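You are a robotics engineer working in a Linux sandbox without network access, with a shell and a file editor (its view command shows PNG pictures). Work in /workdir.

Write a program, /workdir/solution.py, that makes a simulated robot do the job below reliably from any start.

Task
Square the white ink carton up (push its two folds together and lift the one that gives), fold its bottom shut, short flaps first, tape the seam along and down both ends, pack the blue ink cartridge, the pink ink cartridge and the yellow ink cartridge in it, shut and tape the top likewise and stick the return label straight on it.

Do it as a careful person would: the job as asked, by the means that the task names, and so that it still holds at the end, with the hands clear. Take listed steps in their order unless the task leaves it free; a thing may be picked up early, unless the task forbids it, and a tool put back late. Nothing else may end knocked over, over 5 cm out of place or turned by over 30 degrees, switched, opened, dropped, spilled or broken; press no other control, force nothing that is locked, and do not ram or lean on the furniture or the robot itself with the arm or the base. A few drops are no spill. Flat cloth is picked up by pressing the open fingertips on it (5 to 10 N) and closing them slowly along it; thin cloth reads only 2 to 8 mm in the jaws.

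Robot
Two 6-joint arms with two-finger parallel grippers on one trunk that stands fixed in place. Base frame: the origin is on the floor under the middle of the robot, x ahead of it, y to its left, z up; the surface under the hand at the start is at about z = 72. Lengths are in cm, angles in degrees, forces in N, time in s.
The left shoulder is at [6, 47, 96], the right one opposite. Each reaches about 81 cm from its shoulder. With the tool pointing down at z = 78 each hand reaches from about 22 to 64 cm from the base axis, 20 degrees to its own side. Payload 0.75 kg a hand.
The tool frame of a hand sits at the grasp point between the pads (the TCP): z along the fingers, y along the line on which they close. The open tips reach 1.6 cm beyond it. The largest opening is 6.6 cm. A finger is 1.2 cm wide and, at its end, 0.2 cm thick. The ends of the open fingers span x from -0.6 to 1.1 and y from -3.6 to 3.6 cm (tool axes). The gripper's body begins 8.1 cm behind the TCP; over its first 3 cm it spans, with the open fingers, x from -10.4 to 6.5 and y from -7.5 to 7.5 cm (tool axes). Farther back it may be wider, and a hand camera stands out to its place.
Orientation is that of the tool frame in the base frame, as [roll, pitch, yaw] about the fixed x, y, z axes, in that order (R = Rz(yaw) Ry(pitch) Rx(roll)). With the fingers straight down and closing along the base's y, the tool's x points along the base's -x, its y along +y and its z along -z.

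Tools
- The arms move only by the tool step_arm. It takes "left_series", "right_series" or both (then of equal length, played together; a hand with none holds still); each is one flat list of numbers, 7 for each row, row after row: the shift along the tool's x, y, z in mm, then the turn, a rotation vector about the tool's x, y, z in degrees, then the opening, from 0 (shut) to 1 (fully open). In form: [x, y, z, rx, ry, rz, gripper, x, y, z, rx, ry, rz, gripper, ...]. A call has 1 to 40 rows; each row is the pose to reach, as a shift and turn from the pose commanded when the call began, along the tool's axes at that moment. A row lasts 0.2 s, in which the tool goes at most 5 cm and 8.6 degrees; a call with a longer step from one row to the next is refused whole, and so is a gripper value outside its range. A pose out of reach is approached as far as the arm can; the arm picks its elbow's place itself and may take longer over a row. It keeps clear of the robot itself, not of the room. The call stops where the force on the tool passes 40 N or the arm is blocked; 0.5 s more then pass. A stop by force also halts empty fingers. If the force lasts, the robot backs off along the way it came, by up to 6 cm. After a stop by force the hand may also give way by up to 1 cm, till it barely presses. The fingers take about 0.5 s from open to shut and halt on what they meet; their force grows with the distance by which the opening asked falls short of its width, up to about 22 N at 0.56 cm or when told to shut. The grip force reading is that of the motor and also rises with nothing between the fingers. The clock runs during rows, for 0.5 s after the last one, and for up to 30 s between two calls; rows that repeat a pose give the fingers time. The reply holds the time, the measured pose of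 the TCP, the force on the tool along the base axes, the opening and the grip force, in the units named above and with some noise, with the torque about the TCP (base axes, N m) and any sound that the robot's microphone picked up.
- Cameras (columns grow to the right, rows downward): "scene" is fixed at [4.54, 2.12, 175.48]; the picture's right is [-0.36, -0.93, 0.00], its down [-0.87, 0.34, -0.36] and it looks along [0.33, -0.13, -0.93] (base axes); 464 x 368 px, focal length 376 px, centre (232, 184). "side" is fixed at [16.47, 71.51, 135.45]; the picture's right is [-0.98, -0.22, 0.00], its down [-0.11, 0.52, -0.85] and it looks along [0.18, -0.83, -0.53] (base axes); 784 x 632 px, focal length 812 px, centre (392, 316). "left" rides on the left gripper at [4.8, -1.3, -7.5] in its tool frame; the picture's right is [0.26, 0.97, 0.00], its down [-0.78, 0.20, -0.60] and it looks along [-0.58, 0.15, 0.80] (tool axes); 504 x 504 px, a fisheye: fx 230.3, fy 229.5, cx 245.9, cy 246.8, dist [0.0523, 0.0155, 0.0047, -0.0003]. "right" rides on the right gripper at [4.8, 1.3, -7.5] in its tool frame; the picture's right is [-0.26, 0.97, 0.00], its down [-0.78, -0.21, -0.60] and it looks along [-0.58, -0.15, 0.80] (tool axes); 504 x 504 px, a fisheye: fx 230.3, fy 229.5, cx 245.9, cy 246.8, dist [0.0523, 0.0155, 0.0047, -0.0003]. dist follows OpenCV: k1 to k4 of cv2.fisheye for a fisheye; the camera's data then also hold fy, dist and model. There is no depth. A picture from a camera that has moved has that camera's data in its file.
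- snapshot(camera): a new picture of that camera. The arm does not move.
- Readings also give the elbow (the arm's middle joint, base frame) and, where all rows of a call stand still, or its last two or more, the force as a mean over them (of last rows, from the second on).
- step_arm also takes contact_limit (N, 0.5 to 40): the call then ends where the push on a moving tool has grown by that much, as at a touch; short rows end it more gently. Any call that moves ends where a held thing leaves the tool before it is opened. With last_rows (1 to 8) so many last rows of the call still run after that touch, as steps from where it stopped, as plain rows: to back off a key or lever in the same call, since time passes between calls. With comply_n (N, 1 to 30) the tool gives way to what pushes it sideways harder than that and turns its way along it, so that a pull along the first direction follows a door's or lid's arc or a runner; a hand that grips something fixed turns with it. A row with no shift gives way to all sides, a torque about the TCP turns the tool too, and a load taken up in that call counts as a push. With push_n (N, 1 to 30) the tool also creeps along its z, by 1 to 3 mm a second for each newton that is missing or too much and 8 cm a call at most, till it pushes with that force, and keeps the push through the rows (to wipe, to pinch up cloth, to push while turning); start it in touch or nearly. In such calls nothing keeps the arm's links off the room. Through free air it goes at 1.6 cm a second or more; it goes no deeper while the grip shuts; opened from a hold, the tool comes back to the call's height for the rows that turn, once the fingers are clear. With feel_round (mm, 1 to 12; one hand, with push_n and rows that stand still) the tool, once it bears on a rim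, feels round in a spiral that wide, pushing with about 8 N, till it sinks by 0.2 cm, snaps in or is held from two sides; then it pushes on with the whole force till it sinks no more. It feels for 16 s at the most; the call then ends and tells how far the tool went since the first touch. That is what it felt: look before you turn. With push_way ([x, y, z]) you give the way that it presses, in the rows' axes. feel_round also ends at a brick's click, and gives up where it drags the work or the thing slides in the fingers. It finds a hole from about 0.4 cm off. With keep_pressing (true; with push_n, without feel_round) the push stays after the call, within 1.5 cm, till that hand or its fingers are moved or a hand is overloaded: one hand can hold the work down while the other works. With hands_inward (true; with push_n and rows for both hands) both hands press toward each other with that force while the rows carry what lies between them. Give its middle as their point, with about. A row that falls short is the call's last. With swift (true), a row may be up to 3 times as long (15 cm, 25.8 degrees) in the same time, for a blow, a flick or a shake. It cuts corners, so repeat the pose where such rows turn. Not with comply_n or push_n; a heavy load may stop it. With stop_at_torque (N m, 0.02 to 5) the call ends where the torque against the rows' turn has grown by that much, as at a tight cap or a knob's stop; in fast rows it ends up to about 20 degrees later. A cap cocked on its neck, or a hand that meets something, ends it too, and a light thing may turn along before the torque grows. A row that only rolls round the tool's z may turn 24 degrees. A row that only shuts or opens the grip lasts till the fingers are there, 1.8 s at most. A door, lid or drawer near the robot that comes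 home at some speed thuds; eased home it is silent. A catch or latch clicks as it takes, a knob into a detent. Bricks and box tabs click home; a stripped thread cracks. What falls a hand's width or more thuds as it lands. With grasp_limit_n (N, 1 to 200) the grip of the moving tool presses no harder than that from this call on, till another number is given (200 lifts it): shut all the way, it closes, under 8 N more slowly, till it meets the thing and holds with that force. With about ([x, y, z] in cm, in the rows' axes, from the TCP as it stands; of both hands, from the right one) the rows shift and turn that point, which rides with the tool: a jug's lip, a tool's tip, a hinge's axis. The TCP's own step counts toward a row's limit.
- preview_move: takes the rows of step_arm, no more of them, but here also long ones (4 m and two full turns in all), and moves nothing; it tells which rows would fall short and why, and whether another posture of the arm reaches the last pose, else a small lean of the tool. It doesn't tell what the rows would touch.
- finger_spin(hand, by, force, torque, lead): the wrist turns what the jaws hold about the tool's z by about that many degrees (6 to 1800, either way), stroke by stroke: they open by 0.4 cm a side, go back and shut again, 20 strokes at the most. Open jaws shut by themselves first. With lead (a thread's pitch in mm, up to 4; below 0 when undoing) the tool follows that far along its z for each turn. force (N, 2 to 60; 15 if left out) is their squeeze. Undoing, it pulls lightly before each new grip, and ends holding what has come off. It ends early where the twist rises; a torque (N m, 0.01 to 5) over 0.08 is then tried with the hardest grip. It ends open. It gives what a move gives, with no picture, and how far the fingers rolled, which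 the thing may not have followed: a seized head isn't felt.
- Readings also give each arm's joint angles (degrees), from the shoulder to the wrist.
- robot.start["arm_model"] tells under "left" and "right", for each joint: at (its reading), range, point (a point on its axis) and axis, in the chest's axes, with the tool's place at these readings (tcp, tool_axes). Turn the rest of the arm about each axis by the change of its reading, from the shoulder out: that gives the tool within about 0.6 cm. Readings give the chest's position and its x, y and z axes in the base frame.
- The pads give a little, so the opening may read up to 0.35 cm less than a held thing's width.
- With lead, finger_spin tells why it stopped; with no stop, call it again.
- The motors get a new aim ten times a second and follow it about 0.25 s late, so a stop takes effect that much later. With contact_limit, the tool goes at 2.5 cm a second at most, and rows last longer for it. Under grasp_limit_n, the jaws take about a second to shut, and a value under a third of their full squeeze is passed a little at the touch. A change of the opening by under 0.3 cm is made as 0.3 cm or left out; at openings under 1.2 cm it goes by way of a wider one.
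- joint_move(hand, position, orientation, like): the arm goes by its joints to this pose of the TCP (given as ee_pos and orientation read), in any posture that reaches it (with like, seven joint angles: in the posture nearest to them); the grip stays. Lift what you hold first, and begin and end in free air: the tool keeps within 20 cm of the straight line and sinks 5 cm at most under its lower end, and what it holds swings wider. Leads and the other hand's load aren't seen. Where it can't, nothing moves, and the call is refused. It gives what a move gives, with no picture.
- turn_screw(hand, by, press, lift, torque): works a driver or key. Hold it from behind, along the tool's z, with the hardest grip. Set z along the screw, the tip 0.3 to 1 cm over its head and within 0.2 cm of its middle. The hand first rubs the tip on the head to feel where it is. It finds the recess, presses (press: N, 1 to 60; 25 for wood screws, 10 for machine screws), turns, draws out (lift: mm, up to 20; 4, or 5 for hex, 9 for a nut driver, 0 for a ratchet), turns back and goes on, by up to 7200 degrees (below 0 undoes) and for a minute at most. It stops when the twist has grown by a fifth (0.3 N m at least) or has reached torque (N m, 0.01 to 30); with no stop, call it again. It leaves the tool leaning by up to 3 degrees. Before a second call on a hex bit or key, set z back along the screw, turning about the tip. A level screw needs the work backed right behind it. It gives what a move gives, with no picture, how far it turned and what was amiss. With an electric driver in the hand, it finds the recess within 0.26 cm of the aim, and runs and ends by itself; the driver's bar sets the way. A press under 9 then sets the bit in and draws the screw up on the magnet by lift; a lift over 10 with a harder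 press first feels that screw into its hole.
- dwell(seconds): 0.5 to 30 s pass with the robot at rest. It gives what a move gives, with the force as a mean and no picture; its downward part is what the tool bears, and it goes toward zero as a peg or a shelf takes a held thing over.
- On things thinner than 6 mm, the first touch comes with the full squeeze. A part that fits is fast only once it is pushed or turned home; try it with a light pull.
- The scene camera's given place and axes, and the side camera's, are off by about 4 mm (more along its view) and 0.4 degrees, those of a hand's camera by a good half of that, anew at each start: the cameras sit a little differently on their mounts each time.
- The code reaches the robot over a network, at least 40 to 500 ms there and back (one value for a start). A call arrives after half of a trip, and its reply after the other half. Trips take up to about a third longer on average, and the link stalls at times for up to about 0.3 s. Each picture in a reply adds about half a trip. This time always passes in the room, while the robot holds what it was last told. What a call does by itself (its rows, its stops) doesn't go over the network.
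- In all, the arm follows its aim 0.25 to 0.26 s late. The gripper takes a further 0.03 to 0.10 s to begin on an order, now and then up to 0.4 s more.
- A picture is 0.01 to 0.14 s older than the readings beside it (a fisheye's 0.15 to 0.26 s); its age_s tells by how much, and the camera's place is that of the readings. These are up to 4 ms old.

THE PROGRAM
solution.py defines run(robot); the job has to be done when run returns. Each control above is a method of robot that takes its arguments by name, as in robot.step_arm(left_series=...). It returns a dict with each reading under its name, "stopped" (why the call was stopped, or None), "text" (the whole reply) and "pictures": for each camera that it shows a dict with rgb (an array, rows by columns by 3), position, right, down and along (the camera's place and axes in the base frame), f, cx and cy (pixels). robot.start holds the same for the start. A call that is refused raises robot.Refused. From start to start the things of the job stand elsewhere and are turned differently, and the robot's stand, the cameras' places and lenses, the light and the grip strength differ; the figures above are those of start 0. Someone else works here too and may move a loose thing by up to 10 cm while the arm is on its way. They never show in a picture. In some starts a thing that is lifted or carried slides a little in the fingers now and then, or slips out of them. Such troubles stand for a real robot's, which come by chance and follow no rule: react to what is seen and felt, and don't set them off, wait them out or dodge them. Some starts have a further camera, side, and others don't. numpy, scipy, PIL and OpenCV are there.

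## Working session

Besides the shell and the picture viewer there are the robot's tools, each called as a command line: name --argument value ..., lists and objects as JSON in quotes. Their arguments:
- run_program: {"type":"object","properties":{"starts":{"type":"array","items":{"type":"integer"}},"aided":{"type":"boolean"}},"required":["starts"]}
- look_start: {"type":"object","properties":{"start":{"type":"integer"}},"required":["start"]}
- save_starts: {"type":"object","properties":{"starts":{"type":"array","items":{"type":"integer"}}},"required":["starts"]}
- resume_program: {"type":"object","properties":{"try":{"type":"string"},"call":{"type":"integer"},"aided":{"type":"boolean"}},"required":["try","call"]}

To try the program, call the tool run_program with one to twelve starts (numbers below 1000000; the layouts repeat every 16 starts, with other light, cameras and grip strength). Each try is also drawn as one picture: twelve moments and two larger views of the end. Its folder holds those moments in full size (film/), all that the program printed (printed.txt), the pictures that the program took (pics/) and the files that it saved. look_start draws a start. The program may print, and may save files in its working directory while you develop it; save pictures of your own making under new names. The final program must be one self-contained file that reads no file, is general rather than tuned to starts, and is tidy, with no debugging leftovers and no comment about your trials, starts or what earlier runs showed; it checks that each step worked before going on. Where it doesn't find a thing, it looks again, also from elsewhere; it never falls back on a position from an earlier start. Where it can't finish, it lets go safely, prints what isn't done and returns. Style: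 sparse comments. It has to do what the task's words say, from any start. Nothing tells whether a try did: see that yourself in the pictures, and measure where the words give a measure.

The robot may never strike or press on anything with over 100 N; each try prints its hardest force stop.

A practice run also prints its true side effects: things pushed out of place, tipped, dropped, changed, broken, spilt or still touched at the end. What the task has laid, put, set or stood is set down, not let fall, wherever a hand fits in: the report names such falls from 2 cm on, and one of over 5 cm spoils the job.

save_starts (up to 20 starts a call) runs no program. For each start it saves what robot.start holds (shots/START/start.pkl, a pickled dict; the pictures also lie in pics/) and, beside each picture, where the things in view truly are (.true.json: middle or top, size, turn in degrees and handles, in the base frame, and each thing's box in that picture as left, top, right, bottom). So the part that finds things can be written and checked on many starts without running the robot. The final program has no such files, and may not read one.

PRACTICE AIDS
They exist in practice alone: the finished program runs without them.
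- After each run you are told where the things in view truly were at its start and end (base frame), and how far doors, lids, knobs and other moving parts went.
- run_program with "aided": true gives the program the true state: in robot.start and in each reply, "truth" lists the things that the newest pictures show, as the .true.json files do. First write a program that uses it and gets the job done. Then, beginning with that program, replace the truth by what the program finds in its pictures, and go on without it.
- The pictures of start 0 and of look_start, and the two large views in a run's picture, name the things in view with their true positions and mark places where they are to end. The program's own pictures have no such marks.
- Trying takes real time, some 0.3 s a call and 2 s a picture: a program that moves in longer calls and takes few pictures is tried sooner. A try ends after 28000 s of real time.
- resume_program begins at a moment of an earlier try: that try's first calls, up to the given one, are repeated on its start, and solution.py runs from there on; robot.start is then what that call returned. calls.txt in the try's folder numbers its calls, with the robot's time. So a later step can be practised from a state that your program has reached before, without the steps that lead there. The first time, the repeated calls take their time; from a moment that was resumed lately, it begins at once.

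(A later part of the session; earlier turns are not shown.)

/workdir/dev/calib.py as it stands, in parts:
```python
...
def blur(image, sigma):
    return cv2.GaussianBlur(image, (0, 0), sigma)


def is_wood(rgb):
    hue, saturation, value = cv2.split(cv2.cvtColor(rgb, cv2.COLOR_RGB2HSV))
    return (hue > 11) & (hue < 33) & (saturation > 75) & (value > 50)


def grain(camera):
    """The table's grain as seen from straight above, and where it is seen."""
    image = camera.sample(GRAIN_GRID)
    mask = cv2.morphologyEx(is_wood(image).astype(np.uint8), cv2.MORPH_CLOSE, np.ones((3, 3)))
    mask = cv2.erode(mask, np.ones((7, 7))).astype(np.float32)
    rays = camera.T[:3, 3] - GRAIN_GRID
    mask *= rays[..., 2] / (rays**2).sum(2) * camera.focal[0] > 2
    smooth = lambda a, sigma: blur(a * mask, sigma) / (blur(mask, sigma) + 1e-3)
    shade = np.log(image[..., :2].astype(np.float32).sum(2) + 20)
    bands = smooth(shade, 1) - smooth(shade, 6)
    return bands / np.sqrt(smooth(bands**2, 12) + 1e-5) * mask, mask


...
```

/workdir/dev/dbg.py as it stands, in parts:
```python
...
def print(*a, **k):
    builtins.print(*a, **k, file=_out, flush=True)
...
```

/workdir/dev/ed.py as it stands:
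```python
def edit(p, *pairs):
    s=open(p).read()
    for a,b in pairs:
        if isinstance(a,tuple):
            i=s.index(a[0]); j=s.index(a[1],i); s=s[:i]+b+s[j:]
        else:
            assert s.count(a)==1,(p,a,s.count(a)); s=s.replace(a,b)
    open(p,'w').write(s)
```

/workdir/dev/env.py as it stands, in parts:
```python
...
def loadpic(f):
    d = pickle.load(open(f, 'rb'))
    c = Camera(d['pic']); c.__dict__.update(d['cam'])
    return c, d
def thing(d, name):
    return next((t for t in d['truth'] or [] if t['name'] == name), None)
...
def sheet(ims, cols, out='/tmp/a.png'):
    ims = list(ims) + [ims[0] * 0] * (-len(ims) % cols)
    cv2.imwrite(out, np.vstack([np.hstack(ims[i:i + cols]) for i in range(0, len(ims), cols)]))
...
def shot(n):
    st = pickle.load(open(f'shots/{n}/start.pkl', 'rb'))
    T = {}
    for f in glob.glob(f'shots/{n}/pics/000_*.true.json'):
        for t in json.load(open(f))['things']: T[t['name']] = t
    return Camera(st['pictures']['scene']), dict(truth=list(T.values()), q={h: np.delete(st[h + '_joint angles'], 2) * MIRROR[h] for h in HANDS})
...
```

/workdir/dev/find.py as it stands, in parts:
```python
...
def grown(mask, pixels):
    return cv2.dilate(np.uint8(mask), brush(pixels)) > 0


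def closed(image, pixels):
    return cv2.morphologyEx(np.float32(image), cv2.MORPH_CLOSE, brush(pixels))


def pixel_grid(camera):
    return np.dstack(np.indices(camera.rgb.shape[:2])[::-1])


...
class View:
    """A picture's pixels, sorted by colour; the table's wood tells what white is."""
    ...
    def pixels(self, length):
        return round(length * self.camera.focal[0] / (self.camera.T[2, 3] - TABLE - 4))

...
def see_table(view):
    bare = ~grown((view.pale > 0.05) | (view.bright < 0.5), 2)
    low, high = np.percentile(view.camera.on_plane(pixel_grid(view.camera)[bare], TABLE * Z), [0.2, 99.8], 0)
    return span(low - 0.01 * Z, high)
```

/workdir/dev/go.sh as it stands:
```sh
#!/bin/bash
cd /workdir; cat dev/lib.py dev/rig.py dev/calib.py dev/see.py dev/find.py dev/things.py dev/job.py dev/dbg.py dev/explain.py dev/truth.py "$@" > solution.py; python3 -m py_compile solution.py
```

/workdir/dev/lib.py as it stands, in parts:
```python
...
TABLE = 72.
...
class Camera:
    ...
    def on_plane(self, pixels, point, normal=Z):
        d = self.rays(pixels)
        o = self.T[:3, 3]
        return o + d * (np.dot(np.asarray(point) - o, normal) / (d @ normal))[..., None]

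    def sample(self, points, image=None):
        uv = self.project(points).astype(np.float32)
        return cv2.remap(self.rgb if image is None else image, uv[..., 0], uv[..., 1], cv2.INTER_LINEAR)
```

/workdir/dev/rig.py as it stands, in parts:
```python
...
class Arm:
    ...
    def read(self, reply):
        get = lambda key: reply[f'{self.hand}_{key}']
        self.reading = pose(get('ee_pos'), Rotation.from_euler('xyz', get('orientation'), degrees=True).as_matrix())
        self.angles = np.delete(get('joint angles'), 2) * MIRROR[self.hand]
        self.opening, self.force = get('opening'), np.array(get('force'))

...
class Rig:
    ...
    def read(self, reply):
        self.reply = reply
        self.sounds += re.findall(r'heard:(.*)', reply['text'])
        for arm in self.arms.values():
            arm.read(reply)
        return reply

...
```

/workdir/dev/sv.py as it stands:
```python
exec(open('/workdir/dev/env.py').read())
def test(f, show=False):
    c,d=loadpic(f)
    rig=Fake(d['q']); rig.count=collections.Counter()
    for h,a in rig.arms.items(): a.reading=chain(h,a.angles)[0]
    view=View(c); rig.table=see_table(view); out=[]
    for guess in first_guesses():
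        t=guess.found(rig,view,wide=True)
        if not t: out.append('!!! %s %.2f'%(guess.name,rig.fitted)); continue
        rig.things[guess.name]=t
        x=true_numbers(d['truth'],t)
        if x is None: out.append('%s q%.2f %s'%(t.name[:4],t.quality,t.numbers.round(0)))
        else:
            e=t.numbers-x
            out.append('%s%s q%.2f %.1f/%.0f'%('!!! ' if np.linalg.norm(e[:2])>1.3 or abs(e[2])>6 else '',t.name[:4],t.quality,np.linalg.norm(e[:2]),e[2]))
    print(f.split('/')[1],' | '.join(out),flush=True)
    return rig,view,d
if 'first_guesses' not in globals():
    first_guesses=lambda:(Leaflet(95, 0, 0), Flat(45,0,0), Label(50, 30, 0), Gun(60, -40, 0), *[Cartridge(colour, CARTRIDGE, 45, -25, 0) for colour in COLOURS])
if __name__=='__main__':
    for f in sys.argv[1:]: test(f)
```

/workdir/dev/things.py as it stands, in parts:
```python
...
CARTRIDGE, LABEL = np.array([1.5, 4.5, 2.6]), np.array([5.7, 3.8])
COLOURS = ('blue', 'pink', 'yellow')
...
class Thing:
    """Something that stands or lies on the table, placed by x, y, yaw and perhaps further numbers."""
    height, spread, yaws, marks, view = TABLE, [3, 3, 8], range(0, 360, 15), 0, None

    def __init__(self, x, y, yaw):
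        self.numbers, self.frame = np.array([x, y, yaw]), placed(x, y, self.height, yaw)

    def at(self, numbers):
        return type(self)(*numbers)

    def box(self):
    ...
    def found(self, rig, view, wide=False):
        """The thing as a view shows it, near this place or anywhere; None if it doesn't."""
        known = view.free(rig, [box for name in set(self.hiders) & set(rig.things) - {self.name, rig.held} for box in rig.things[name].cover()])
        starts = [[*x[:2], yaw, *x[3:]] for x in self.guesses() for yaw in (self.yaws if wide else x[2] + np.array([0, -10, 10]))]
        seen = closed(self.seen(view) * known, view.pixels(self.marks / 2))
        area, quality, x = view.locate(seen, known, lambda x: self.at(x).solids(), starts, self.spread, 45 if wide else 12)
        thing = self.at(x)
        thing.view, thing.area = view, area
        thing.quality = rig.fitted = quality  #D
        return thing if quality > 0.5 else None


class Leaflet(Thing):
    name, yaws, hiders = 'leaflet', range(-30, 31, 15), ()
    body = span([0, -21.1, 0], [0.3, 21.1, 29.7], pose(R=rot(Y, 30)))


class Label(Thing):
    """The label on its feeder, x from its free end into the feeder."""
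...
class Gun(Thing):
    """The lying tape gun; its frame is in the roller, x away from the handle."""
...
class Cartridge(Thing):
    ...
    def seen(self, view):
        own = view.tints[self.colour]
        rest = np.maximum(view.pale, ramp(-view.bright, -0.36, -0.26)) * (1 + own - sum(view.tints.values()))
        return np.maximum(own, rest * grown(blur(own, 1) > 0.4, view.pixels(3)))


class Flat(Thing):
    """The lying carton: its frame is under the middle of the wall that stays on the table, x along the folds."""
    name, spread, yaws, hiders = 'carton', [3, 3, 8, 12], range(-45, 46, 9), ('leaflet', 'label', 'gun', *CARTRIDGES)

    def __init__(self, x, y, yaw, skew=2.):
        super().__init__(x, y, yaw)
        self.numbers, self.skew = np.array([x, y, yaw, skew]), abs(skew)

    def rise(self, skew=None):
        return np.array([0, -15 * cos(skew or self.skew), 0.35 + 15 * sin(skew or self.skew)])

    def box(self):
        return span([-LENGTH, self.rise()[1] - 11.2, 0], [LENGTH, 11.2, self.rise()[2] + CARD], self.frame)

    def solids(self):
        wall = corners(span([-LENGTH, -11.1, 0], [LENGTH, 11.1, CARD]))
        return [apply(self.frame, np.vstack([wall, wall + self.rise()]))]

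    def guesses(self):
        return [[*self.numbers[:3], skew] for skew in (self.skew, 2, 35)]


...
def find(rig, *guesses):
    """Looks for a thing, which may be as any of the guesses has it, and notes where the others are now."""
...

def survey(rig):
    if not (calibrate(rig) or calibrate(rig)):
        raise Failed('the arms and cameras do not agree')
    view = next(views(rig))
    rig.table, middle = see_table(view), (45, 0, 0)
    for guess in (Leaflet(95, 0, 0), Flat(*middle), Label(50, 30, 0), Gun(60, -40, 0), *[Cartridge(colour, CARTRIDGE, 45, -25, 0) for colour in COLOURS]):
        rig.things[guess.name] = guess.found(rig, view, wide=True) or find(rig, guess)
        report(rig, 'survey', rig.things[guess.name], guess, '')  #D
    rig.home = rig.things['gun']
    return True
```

View /tmp/a.png

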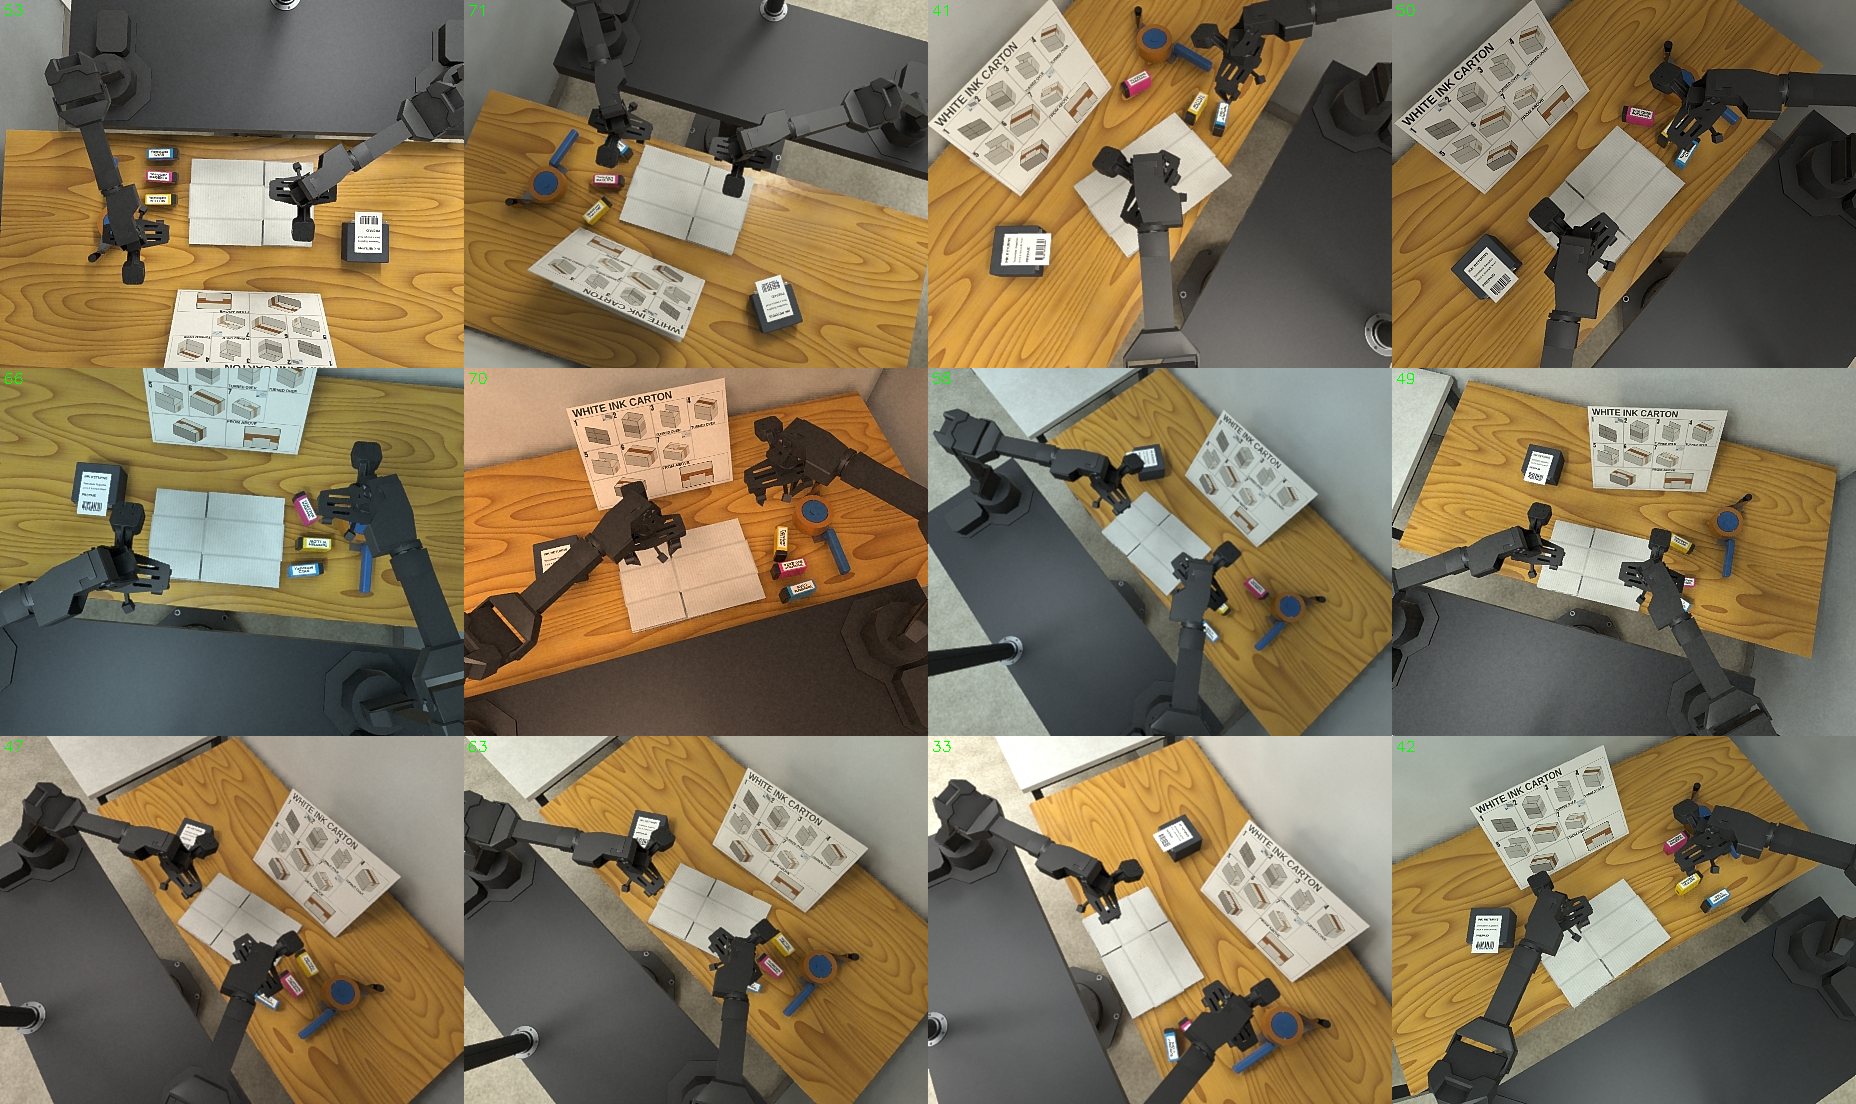

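```bash
cd /workdir; python3 - <<'E'
exec(open('/workdir/dev/ed.py').read())
edit('dev/sv.py',("    c,d=loadpic(f)\n","    c,d=shot(int(f)) if f.isdigit() else loadpic(f)\n    c.name='scene'\n"),("f.split('/')[1]","f if f.isdigit() else f.split('/')[1]"))
E
cat > /tmp/v5.py <<'E'
exec(open('/workdir/dev/env.py').read())
for n in [*range(16),*range(32,72)]:
    c,d=shot(n)
    w=is_wood(c.rgb); med=np.median(c.rgb[w],0)
    t=thing(d,'white ink carton'); 
    P=c.sample(np.dstack(np.meshgrid(np.arange(-8,8)+t['centre'][0],np.arange(-20,5)+t['centre'][1],72.7))).reshape(-1,3)
    P=P[P.sum(1)>np.percentile(P.sum(1),70)]
    wh=np.median(P,0); hsv=cv2.cvtColor(np.uint8([[med,wh]]),cv2.COLOR_RGB2HSV)[0]
    r=med/wh
    print(n,hsv[0],hsv[1],(r/r[0]).round(2), end=' | ' if n%3 else '\n')
E
python3 /tmp/v5.py; echo; time (seq 32 71 | xargs -P2 -n20 python3 dev/sv.py 2>&1 | sort | cut -c1-200)
```

```text
0 [ 18 173 164] [ 25  33 214] [1.   0.75 0.37]

32 leaf q0.91 [65. -8.  1.] | cart q0.95 0.6/0 | !!! labe q0.88 3.6/-61 | !!! gun q0.86 1.5/1 | !!! blue q0.94 1.3/-1 | !!! pink q0.86 1.3/-0 | !!! yell q0.73 1.5/-0
33 leaf q0.91 [ 72. -15.  13.] | cart q0.94 0.7/0 | labe q1.02 0.9/0 | !!! gun 0.15 | blue q0.93 0.5/-0 | !!! pink q0.70 0.5/-6 | !!! yellow cartridge 0.00
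34 leaf q0.88 [70. -7.  0.] | cart q0.93 0.8/0 | !!! labe q0.81 2.1/-61 | !!! gun 0.27 | blue q0.89 1.0/2 | !!! pink q0.59 1.3/-19 | yell q0.79 0.9/-0
35 leaf q0.90 [69. -7. -0.] | cart q0.94 0.7/-0 | !!! labe q0.86 2.7/-60 | !!! gun 0.04 | blue q0.88 0.4/0 | pink q0.73 0.5/2 | yell q0.88 0.9/0
36 leaf q0.90 [64. -8. -0.] | cart q0.95 0.1/-0 | !!! labe q0.89 1.6/-61 | !!! gun 0.14 | !!! blue cartridge 0.46 | pink q0.69 0.1/3 | yell q0.90 1.1/-1
37 leaf q0.90 [65. -8.  0.] | cart q0.94 0.1/-0 | labe q0.97 0.3/0 | gun q0.57 0.4/2 | blue q0.99 0.9/-3 | pink q0.82 0.9/3 | !!! yell q0.84 1.9/-2
38 leaf q0.87 [65. -7. -0.] | cart q0.94 0.7/0 | labe q0.85 0.8/0 | gun q0.81 1.3/1 | blue q0.94 0.7/0 | pink q0.77 0.9/-5 | yell q0.75 0.5/1
39 leaf q0.92 [ 65. -17.  -6.] | cart q0.95 0.5/-0 | labe q0.95 0.9/-0 | gun q0.55 0.9/0 | blue q0.93 0.8/-0 | pink q0.76 0.9/0 | !!! yellow cartridge 0.09
40 leaf q0.89 [67. -8. -6.] | cart q0.95 0.5/-0 | labe q0.94 0.5/-0 | !!! gun 0.00 | blue q0.92 0.3/-0 | pink q0.80 0.2/-1 | yell q0.84 0.3/2
41 leaf q0.90 [72. -5. -3.] | cart q0.91 1.1/0 | labe q0.98 0.8/0 | gun q0.79 1.2/2 | !!! blue q0.80 1.5/2 | pink q0.77 1.1/3 | yell q0.88 0.8/-2
42 leaf q0.90 [70. -6.  1.] | cart q0.94 0.2/-0 | labe q0.94 0.6/-2 | !!! gun 0.00 | blue q0.94 0.6/0 | pink q0.84 1.1/-3 | yell q0.90 0.2/-1
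43 leaf q0.89 [75. -8. -0.] | !!! cart q0.95 10.7/-90 | labe q0.97 0.6/-1 | !!! gun 0.36 | blue q0.85 0.7/-0 | !!! pink cartridge 0.05 | yell q0.78 0.9/-2
44 leaf q0.90 [64. -8.  0.] | cart q0.94 0.7/0 | labe q0.96 0.5/0 | gun q0.88 0.2/1 | blue q0.99 0.6/-2 | pink q0.81 0.5/0 | yell q0.80 0.7/-0
45 leaf q0.91 [64. -6. -0.] | cart q0.96 1.2/-1 | !!! labe q0.92 1.7/0 | !!! gun -0.00 | blue q1.01 0.8/-2 | !!! pink cartridge 0.17 | yell q0.81 1.3/-1
46 leaf q0.88 [64. -8.  1.] | !!! cart q0.98 47.0/-2 | !!! labe q1.05 23.0/60 | !!! gun 0.03 | blue q0.96 0.5/-1 | pink q0.78 0.2/1 | !!! yell q0.69 2.0/-2
47 leaf q0.92 [ 68. -10.   7.] | cart q0.94 1.1/0 | !!! labe q0.92 2.2/-94 | gun q0.83 1.1/1 | blue q0.79 0.4/-3 | pink q0.85 1.0/1 | yell q0.93 1.0/-2
48 leaf q0.86 [64. -7. -0.] | cart q0.94 0.5/0 | !!! labe q0.77 2.6/-61 | gun q0.83 0.4/-0 | blue q0.88 0.5/0 | pink q0.77 0.3/1 | yell q0.89 0.4/-0
49 leaf q0.90 [ 72. -15.  13.] | cart q0.94 0.6/0 | labe q1.00 0.9/-0 | gun q0.84 [ 77. -50.   4.] | !!! blue cartridge 0.43 | !!! pink q0.55 0.2/-7 | yell q0.82 1.2/1
50 leaf q0.88 [69. -7. -0.] | cart q0.93 0.9/0 | labe q0.99 0.7/-0 | !!! gun 0.49 | !!! blue q0.87 1.6/12 | pink q0.79 1.0/-1 | !!! yellow cartridge 0.49
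51 leaf q0.89 [69. -7.  0.] | cart q0.94 0.4/-0 | !!! labe q0.88 2.5/-60 | !!! gun 0.00 | blue q0.90 1.0/-1 | pink q0.68 1.0/-1 | yell q0.86 1.0/-1
52 leaf q0.87 [63. -7.  0.] | cart q0.94 1.1/1 | !!! labe q0.87 1.9/-63 | gun q0.85 0.6/1 | blue q0.93 0.8/1 | pink q0.74 0.7/2 | yell q0.85 0.5/-0
53 leaf q0.92 [64. -7. -0.] | cart q0.94 0.2/0 | labe q0.97 0.3/1 | !!! gun 0.00 | blue q0.98 0.3/0 | pink q0.86 0.3/-2 | yell q0.85 0.1/-1
54 leaf q0.91 [65. -8.  0.] | cart q0.96 0.2/-1 | labe q0.91 0.8/-0 | !!! gun 0.00 | !!! blue cartridge 0.25 | pink q0.80 0.6/2 | !!! yellow cartridge 0.00
55 leaf q0.89 [ 64. -18.  -5.] | cart q0.92 1.0/0 | !!! labe q0.90 1.8/-3 | !!! gun 0.00 | !!! blue q0.86 1.6/-1 | !!! pink cartridge 0.18 | !!! yellow cartridge -0.00
56 leaf q0.92 [68. -8. -6.] | cart q0.95 0.3/-0 | labe q1.00 0.5/0 | gun q0.84 0.7/1 | !!! blue cartridge 0.39 | !!! pink cartridge 0.00 | yell q0.83 0.2/-3
57 leaf q0.89 [72. -5. -3.] | cart q0.95 0.3/-0 | !!! labe q0.76 2.8/-77 | gun q0.75 [ 76. -50.  -1.] | blue q0.58 0.2/-1 | pink q0.75 0.7/-2 | !!! yellow cartridge 0.00
58 leaf q0.93 [69. -5.  2.] | cart q0.95 0.4/-1 | labe q0.90 0.3/-0 | gun q0.81 [ 72. -55.   3.] | blue q0.79 0.3/-2 | pink q0.74 0.2/-1 | yell q0.76 0.7/-6
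59 leaf q0.92 [74. -7.  0.] | cart q0.95 0.3/-0 | labe q0.92 0.4/0 | gun q0.60 0.4/-0 | blue q0.90 0.5/-1 | pink q0.71 0.1/-3 | yell q0.83 0.7/2
60 leaf q0.90 [63. -8. -0.] | cart q0.95 1.0/-0 | labe q0.93 1.0/-0 | !!! gun 0.10 | blue q1.02 0.9/-3 | pink q0.83 0.8/-0 | !!! yellow cartridge 0.31
61 leaf q0.86 [63. -7.  0.] | cart q0.93 1.3/0 | !!! labe q0.61 1.3/0 | !!! gun q0.55 1.4/2 | blue q0.92 0.7/-1 | pink q0.63 0.8/2 | !!! yell q0.77 1.4/-2
62 leaf q0.88 [64. -7.  0.] | cart q0.95 0.3/0 | !!! label 0.02 | gun q0.66 0.6/2 | blue q1.02 0.2/-0 | pink q0.77 0.0/0 | yell q0.78 0.4/1
63 leaf q0.92 [ 69. -11.   7.] | cart q0.94 0.2/0 | !!! labe q0.94 1.5/-91 | gun q0.83 0.6/1 | !!! blue q0.62 1.7/-23 | pink q0.82 0.3/1 | yell q0.93 0.1/0
64 leaf q0.85 [65. -7. -0.] | cart q0.95 1.0/0 | !!! label 0.42 | gun q0.80 0.9/-0 | blue q0.95 0.8/-0 | pink q0.75 0.9/1 | yell q0.86 0.7/-1
65 leaf q0.90 [ 73. -16.  12.] | cart q0.93 0.2/-0 | labe q1.00 0.7/-0 | !!! gun 0.00 | blue q0.96 0.7/-3 | pink q0.70 0.7/3 | yell q0.92 0.4/3
66 leaf q0.91 [69. -6. -0.] | cart q0.95 1.2/-0 | !!! labe q0.97 1.5/-2 | gun q0.79 0.4/-1 | blue q1.01 1.2/1 | pink q0.80 0.9/-0 | yell q0.75 0.5/-2
67 leaf q0.91 [69. -7. -0.] | cart q0.93 0.5/0 | labe q0.96 0.3/-1 | !!! gun 0.00 | blue q0.89 0.3/-2 | pink q0.69 0.3/1 | yell q0.76 0.0/-4
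68 leaf q0.90 [64. -8. -0.] | cart q0.94 0.2/0 | !!! labe q0.87 3.3/-62 | gun q0.84 0.9/1 | blue q0.91 0.4/-0 | pink q0.73 0.3/2 | yell q0.85 0.6/0
69 leaf q0.90 [64. -7.  0.] | cart q0.95 0.4/0 | !!! labe q0.81 3.1/-60 | gun q0.87 0.5/0 | blue q0.92 0.5/-1 | pink q0.74 0.4/1 | yell q0.76 0.3/-1
70 leaf q0.66 [64. -8.  0.] | cart q0.87 0.5/0 | !!! labe q0.72 2.4/-63 | gun q0.72 0.4/0 | blue q0.86 0.7/-0 | pink q0.67 0.5/-4 | yell q0.87 0.6/1
71 leaf q0.96 [ 64. -17.  -7.] | cart q0.94 0.8/1 | labe q1.00 0.8/0 | gun q0.84 1.0/-1 | blue q0.70 1.2/-1 | pink q0.65 0.8/-3 | yell q0.91 0.5/2Traceback (most recent call last):
  File "/tmp/v5.py", line 6, in <module>
    P=c.sample(np.dstack(np.meshgrid(np.arange(-8,8)+t['centre'][0],np.arange(-20,5)+t['centre'][1],72.7))).reshape(-1,3)
                                                     ~^^^^^^^^^^
TypeError: 'NoneType' object is not subscriptable

real	1m16.953s
user	2m28.857s
sys	0m3.685s
```

```bash
cd /workdir; cat > /tmp/v5.py <<'E'
exec(open('/workdir/dev/env.py').read())
k=0
for n in [*range(16),*range(32,72)]:
    c,d=shot(n)
    w=is_wood(c.rgb); med=np.median(c.rgb[w],0)
    t=thing(d,'white ink carton left wall') or thing(d,'white ink carton back wall')
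    P=c.sample(np.dstack(np.meshgrid(np.arange(-8,8)+t['centre'][0],np.arange(-20,5)*1.,72.7))).reshape(-1,3)
    P=P[P.sum(1)>np.percentile(P.sum(1),70)]
    wh=np.median(P,0); hsv=cv2.cvtColor(np.uint8([[med,wh]]),cv2.COLOR_RGB2HSV)[0]
    r=med/wh; k+=1
    print(n,hsv[0],hsv[1],(r/r[0]).round(2)[1:], end=' | ' if k%3 else '\n')
ims=[]
for n in (70,66,46,71):
    c,d=shot(n); v=View(c)
    t=np.dstack([v.tints['blue'],v.tints['yellow'],v.tints['pink']])*0.7+0.3*v.pale[...,None]
    ims+=[cv2.resize(c.rgb[...,::-1],(464,368)),cv2.resize(np.uint8(t*255),(464,368)),cv2.resize(np.uint8(np.dstack([is_wood(c.rgb)]*3)*255),(464,368))]
    print(n,see_table(v)[0][:2,3],see_table(v)[1])
sheet(ims,3)
E
python3 /tmp/v5.py
```

```text
0 [ 18 173 164] [ 25  33 214] [0.75 0.37] | 1 [ 18 169 155] [ 19  21 203] [0.75 0.37] | 2 [ 19 161 174] [ 30  12 221] [0.76 0.39]
3 [ 17 171 161] [ 19  36 211] [0.75 0.38] | 4 [ 16 177 151] [ 17  44 198] [0.74 0.37] | 5 [ 17 178 153] [ 19  43 203] [0.74 0.36]
6 [ 17 173 155] [ 20  32 199] [0.75 0.37] | 7 [ 19 161 169] [ 35  15 210] [0.76 0.39] | 8 [ 19 165 221] [ 30  13 255] [0.76 0.37]
9 [ 18 166 198] [ 24  25 253] [0.75 0.39] | 10 [ 16 172 159] [ 16  47 221] [0.76 0.4 ] | 11 [ 18 168 161] [ 28  19 197] [0.75 0.37]
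12 [ 18 173 164] [ 23  31 216] [0.75 0.37] | 13 [ 18 173 149] [ 22  32 197] [0.74 0.37] | 14 [ 19 167 163] [ 33  24 203] [0.75 0.38]
15 [ 18 171 143] [ 23  35 176] [0.75 0.38] | 32 [ 18 172 176] [ 22  36 226] [0.75 0.38] | 33 [ 18 164 179] [ 28  14 230] [0.75 0.38]
34 [ 17 171 154] [ 21  28 191] [0.74 0.37] | 35 [ 17 176 171] [ 21  43 217] [0.75 0.37] | 36 [ 18 169 133] [ 26  23 181] [0.74 0.37]
37 [ 18 167 133] [ 24  14 177] [0.74 0.37] | 38 [ 18 166 158] [ 23  21 199] [0.75 0.38] | 39 [ 18 170 144] [ 26  21 179] [0.74 0.36]
40 [ 18 166 149] [ 30  19 189] [0.74 0.38] | 41 [ 18 170 183] [ 20  29 210] [0.76 0.38] | 42 [ 20 161 158] [ 51  16 210] [0.75 0.37]
43 [ 18 172 188] [ 23  35 229] [0.75 0.38] | 44 [ 19 162 173] [ 39  16 221] [0.75 0.38] | 45 [ 19 160 126] [ 60   6 171] [0.74 0.37]
46 [ 19 163 171] [ 27  13 210] [0.76 0.38] | 47 [ 17 171 149] [ 18  27 192] [0.74 0.37] | 48 [ 17 174 174] [ 19  43 224] [0.75 0.38]
49 [ 19 164 160] [ 40  14 216] [0.75 0.37] | 50 [ 18 172 132] [ 26  23 166] [0.74 0.36] | 51 [ 19 165 186] [ 28  19 236] [0.76 0.38]
52 [ 18 169 167] [ 26  25 214] [0.75 0.37] | 53 [ 18 164 173] [ 27  12 228] [0.75 0.38] | 54 [ 18 166 157] [ 25  16 203] [0.75 0.37]
55 [ 17 167 195] [ 22  38 247] [0.75 0.4 ] | 56 [ 19 170 182] [ 26  27 228] [0.76 0.37] | 57 [ 19 163 177] [ 30  16 224] [0.76 0.38]
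58 [ 20 155 138] [ 86  18 199] [0.74 0.37] | 59 [ 18 169 196] [ 26  26 236] [0.75 0.37] | 60 [ 18 164 146] [ 30  13 200] [0.75 0.37]
61 [ 18 176 145] [ 24  37 195] [0.74 0.36] | 62 [ 19 159 175] [ 39   8 229] [0.76 0.39] | 63 [ 18 170 150] [ 26  22 198] [0.75 0.36]
64 [ 18 167 160] [ 23  22 211] [0.75 0.38] | 65 [ 18 157 154] [ 95   8 202] [0.74 0.37] | 66 [ 23 142 145] [ 92  35 209] [0.76 0.38]
67 [ 18 173 174] [ 24  35 213] [0.75 0.37] | 68 [ 18 168 150] [ 32  22 193] [0.74 0.37] | 69 [ 17 169 187] [ 18  29 241] [0.75 0.38]
70 [ 15 178 169] [ 14  87 228] [0.79 0.46] | 71 [ 18 168 152] [ 28  18 194] [0.74 0.37] | 70 [ 53.91 -14.22] [33.85 66.94  0.01]
66 [58.65 -7.04] [34.79 68.8   0.01]
46 [21.72 -7.85] [66.32 72.92  0.01]
71 [62.9  -7.25] [34.52 73.23  0.01]
```

View /tmp/a.png

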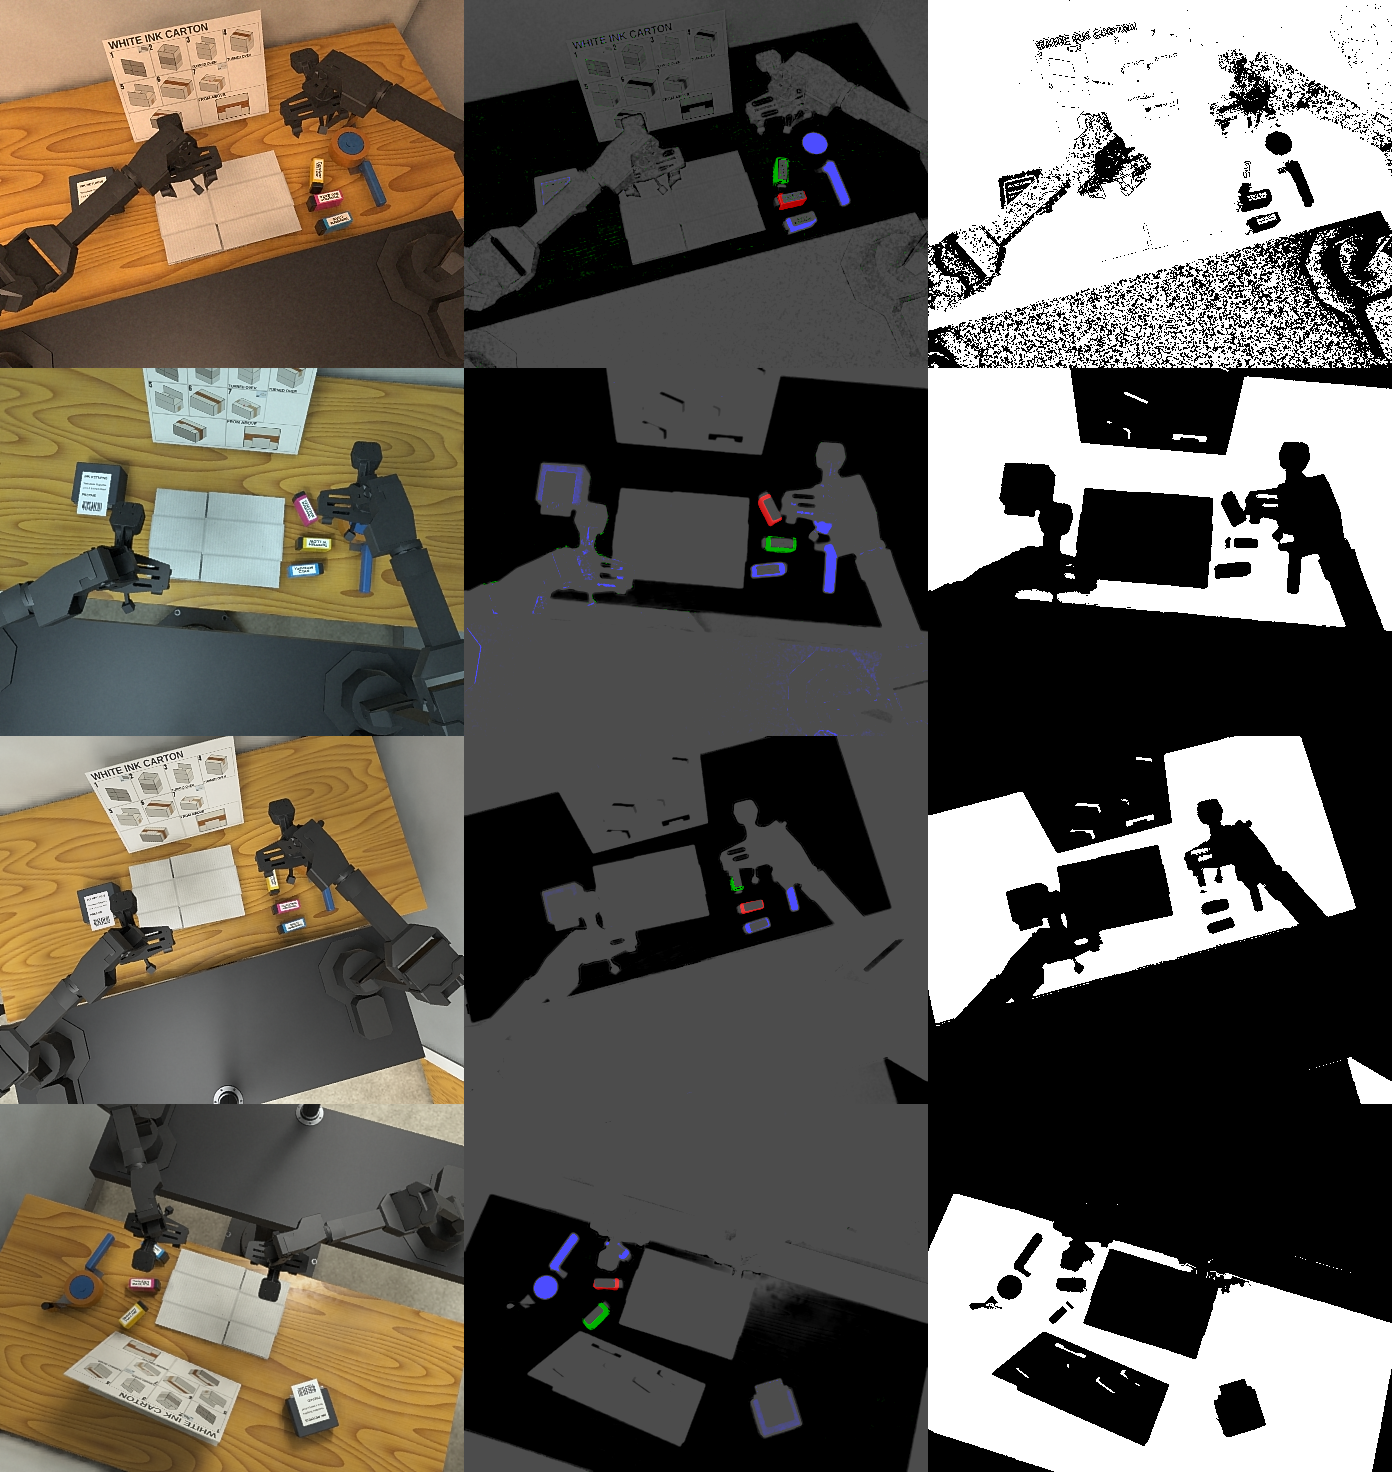

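```bash
cd /workdir; for f in job things find calib rig; do cp dev/$f.py dev/${f}_086.py; done; python3 - <<'E'
exec(open('/workdir/dev/ed.py').read())
edit('dev/calib.py',(("def is_wood(rgb):","def grain(camera)"),'''def is_wood(rgb):
    """Under any colour cast the wood is far warmer than white and grey things."""
    r, g, b = cv2.split(np.log(rgb + np.float32(4)))
    warm = (r - b > 0.7) & (g > b) & (r > 4)
    return (r - b > np.median((r - b)[warm]) - 0.5) & (np.abs(r - g - np.median((r - g)[warm])) < 0.3) & (r > 4) if warm.any() else warm


'''))
edit('dev/find.py',("""    low, high = np.percentile(view.camera.on_plane(pixel_grid(view.camera)[bare], TABLE * Z), [0.2, 99.8], 0)
""","""    places = view.camera.on_plane(pixel_grid(view.camera)[bare], TABLE * Z)
    low, high = np.percentile(places[places[:, 0] > 15], [0.2, 99.8], 0)
"""))
edit('dev/things.py',("height, spread, yaws, marks, view = TABLE, [3, 3, 8], range(0, 360, 15), 0, None","height, spread, yaws, roam, marks, view = TABLE, [3, 3, 8], range(0, 360, 15), 45, 0, None"),
("45 if wide else 12","self.roam if wide else 12"),
("name, yaws, hiders = 'leaflet', range(-30, 31, 15), ()","name, yaws, roam, hiders = 'leaflet', range(-30, 31, 15), 22, ()"),
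("name, spread, yaws, hiders = 'carton', [3, 3, 8, 12], range(-45, 46, 9), (","name, spread, yaws, roam, hiders = 'carton', [3, 3, 8, 12], range(-45, 46, 9), 25, ("),
("""        return np.maximum(own, rest * grown(blur(own, 1) > 0.4, view.pixels(3)))
""","""        core = blur(own, 1) > 0.3
        both = np.maximum(own, rest * grown(core, view.pixels(6)))
        patches = cv2.connectedComponents(np.uint8(closed(both, 1) > 0.5))[1]
        return both * grown(np.isin(patches, patches[core]) & (patches > 0), 1)
"""),
("""    rig.table, middle = see_table(view), (45, 0, 0)
    for guess in (Leaflet(95, 0, 0), Flat(*middle), Label(50, 30, 0), Gun(60, -40, 0), *[Cartridge(colour, CARTRIDGE, 45, -25, 0) for colour in COLOURS]):
""","""    rig.table = see_table(view)
    for guess in first_guesses():
"""),
("def survey(rig):","""def first_guesses():
    return Leaflet(75, -8, 0), Flat(45, 0, 0), Label(50, 30, 0), Gun(60, -40, 0), *[Cartridge(colour, CARTRIDGE, 45, -25, 0) for colour in COLOURS]


def survey(rig):"""))
E
python3 /tmp/v5.py | tail -6; ls runs/08[56]*/p028_scene.pkl > /tmp/list; cat /tmp/list | xargs -P2 -n12 python3 dev/sv.py 2>&1 | sed -E 's/leaf q[0-9.]+ \[[^]]*\] \| cart q[0-9.]+ \[[^]]*\] \| labe[^|]*\| (!!! )?gun[^|]*//' | sort | cut -c1-170
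```

```text
64 [ 18 167 160] [ 23  22 211] [0.75 0.38] | 65 [ 18 157 154] [ 95   8 202] [0.74 0.37] | 66 [ 23 142 145] [ 92  35 209] [0.76 0.38]
67 [ 18 174 176] [ 24  35 213] [0.74 0.37] | 68 [ 19 169 151] [ 32  22 193] [0.74 0.37] | 69 [ 17 170 188] [ 18  29 241] [0.75 0.38]
70 [ 15 196 177] [ 14  87 228] [0.74 0.35] | 71 [ 18 168 152] [ 28  18 194] [0.74 0.37] | 70 [ 53.82 -14.06] [33.52 66.78  0.01]
66 [58.65 -7.04] [34.79 68.8   0.01]
46 [53.76 -7.85] [34.28 72.92  0.01]
71 [62.9  -7.25] [34.52 73.23  0.01]
085_start0 | blue q0.96 0.2/-1 | pink q0.79 0.2/-1 | yell q0.91 0.3/-1
085_start1 | blue q1.03 1.0/-1 | pink q0.81 0.7/-0 | yell q0.88 0.6/2
085_start10 | blue q0.89 0.6/1 | pink q0.83 0.5/3 | yell q0.92 0.1/1
085_start12 | blue q0.97 0.5/-1 | pink q0.81 0.4/0 | yell q0.68 0.9/1
085_start13 | blue q0.94 0.5/0 | pink q0.73 0.6/3 | yell q0.92 0.4/0
085_start2 | blue q1.02 0.5/-2 | pink q0.79 0.5/-1 | yell q0.78 0.9/-0
085_start3 | blue q0.93 0.7/-1 | pink q0.78 0.5/0 | yell q0.87 0.5/-3
085_start4 | blue q1.07 0.6/-1 | pink q0.83 0.5/1 | yell q0.81 1.0/3
085_start5 | blue q0.92 0.6/-0 | pink q0.79 0.4/1 | yell q0.89 0.6/-1
085_start6 | blue q0.99 0.7/-2 | pink q0.82 0.8/-5 | yell q0.94 0.6/0
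085_start7 | blue q0.95 0.9/-1 | pink q0.78 1.1/-1 | yell q0.86 0.8/2
085_start9 | blue q0.87 0.5/0 | pink q0.83 0.5/-1 | yell q0.86 0.6/-2
086_start0 | blue q0.96 0.2/-1 | pink q0.80 0.2/-1 | yell q0.91 0.3/-1
086_start17 | !!! blue q1.01 1.2/-8 | !!! pink q0.93 0.6/8 | yell q0.79 0.8/2
086_start19 | blue q0.97 0.9/-3 | pink q0.72 0.7/1 | yell q0.91 0.7/-2
086_start20 | blue q0.97 0.8/0 | pink q0.78 0.7/1 | yell q0.78 1.0/2
086_start21 | blue q0.97 0.5/-0 | pink q0.79 0.4/1 | yell q0.90 0.5/-1
086_start23 | blue q0.97 0.8/0 | pink q0.73 0.6/-1 | !!! yell q0.63 0.3/7
086_start24 | !!! blue q0.89 1.4/-1 | !!! pink q0.76 1.3/-0 | yell q0.81 1.3/0
086_start25 | blue q0.92 0.4/0 | pink q0.80 0.5/2 | yell q0.87 0.5/-2
086_start26 | blue q0.93 0.6/0 | pink q0.91 0.7/4 | yell q0.81 0.3/-2
086_start27 | blue q1.03 0.4/1 | pink q0.75 0.3/-1 | yell q0.85 0.5/-2
086_start30 | blue q1.00 1.0/-0 | pink q0.77 0.9/0 | yell q0.75 1.0/-0
086_start31 | blue q0.90 0.9/0 | pink q0.79 0.5/-1 | yell q0.91 0.4/-0
```

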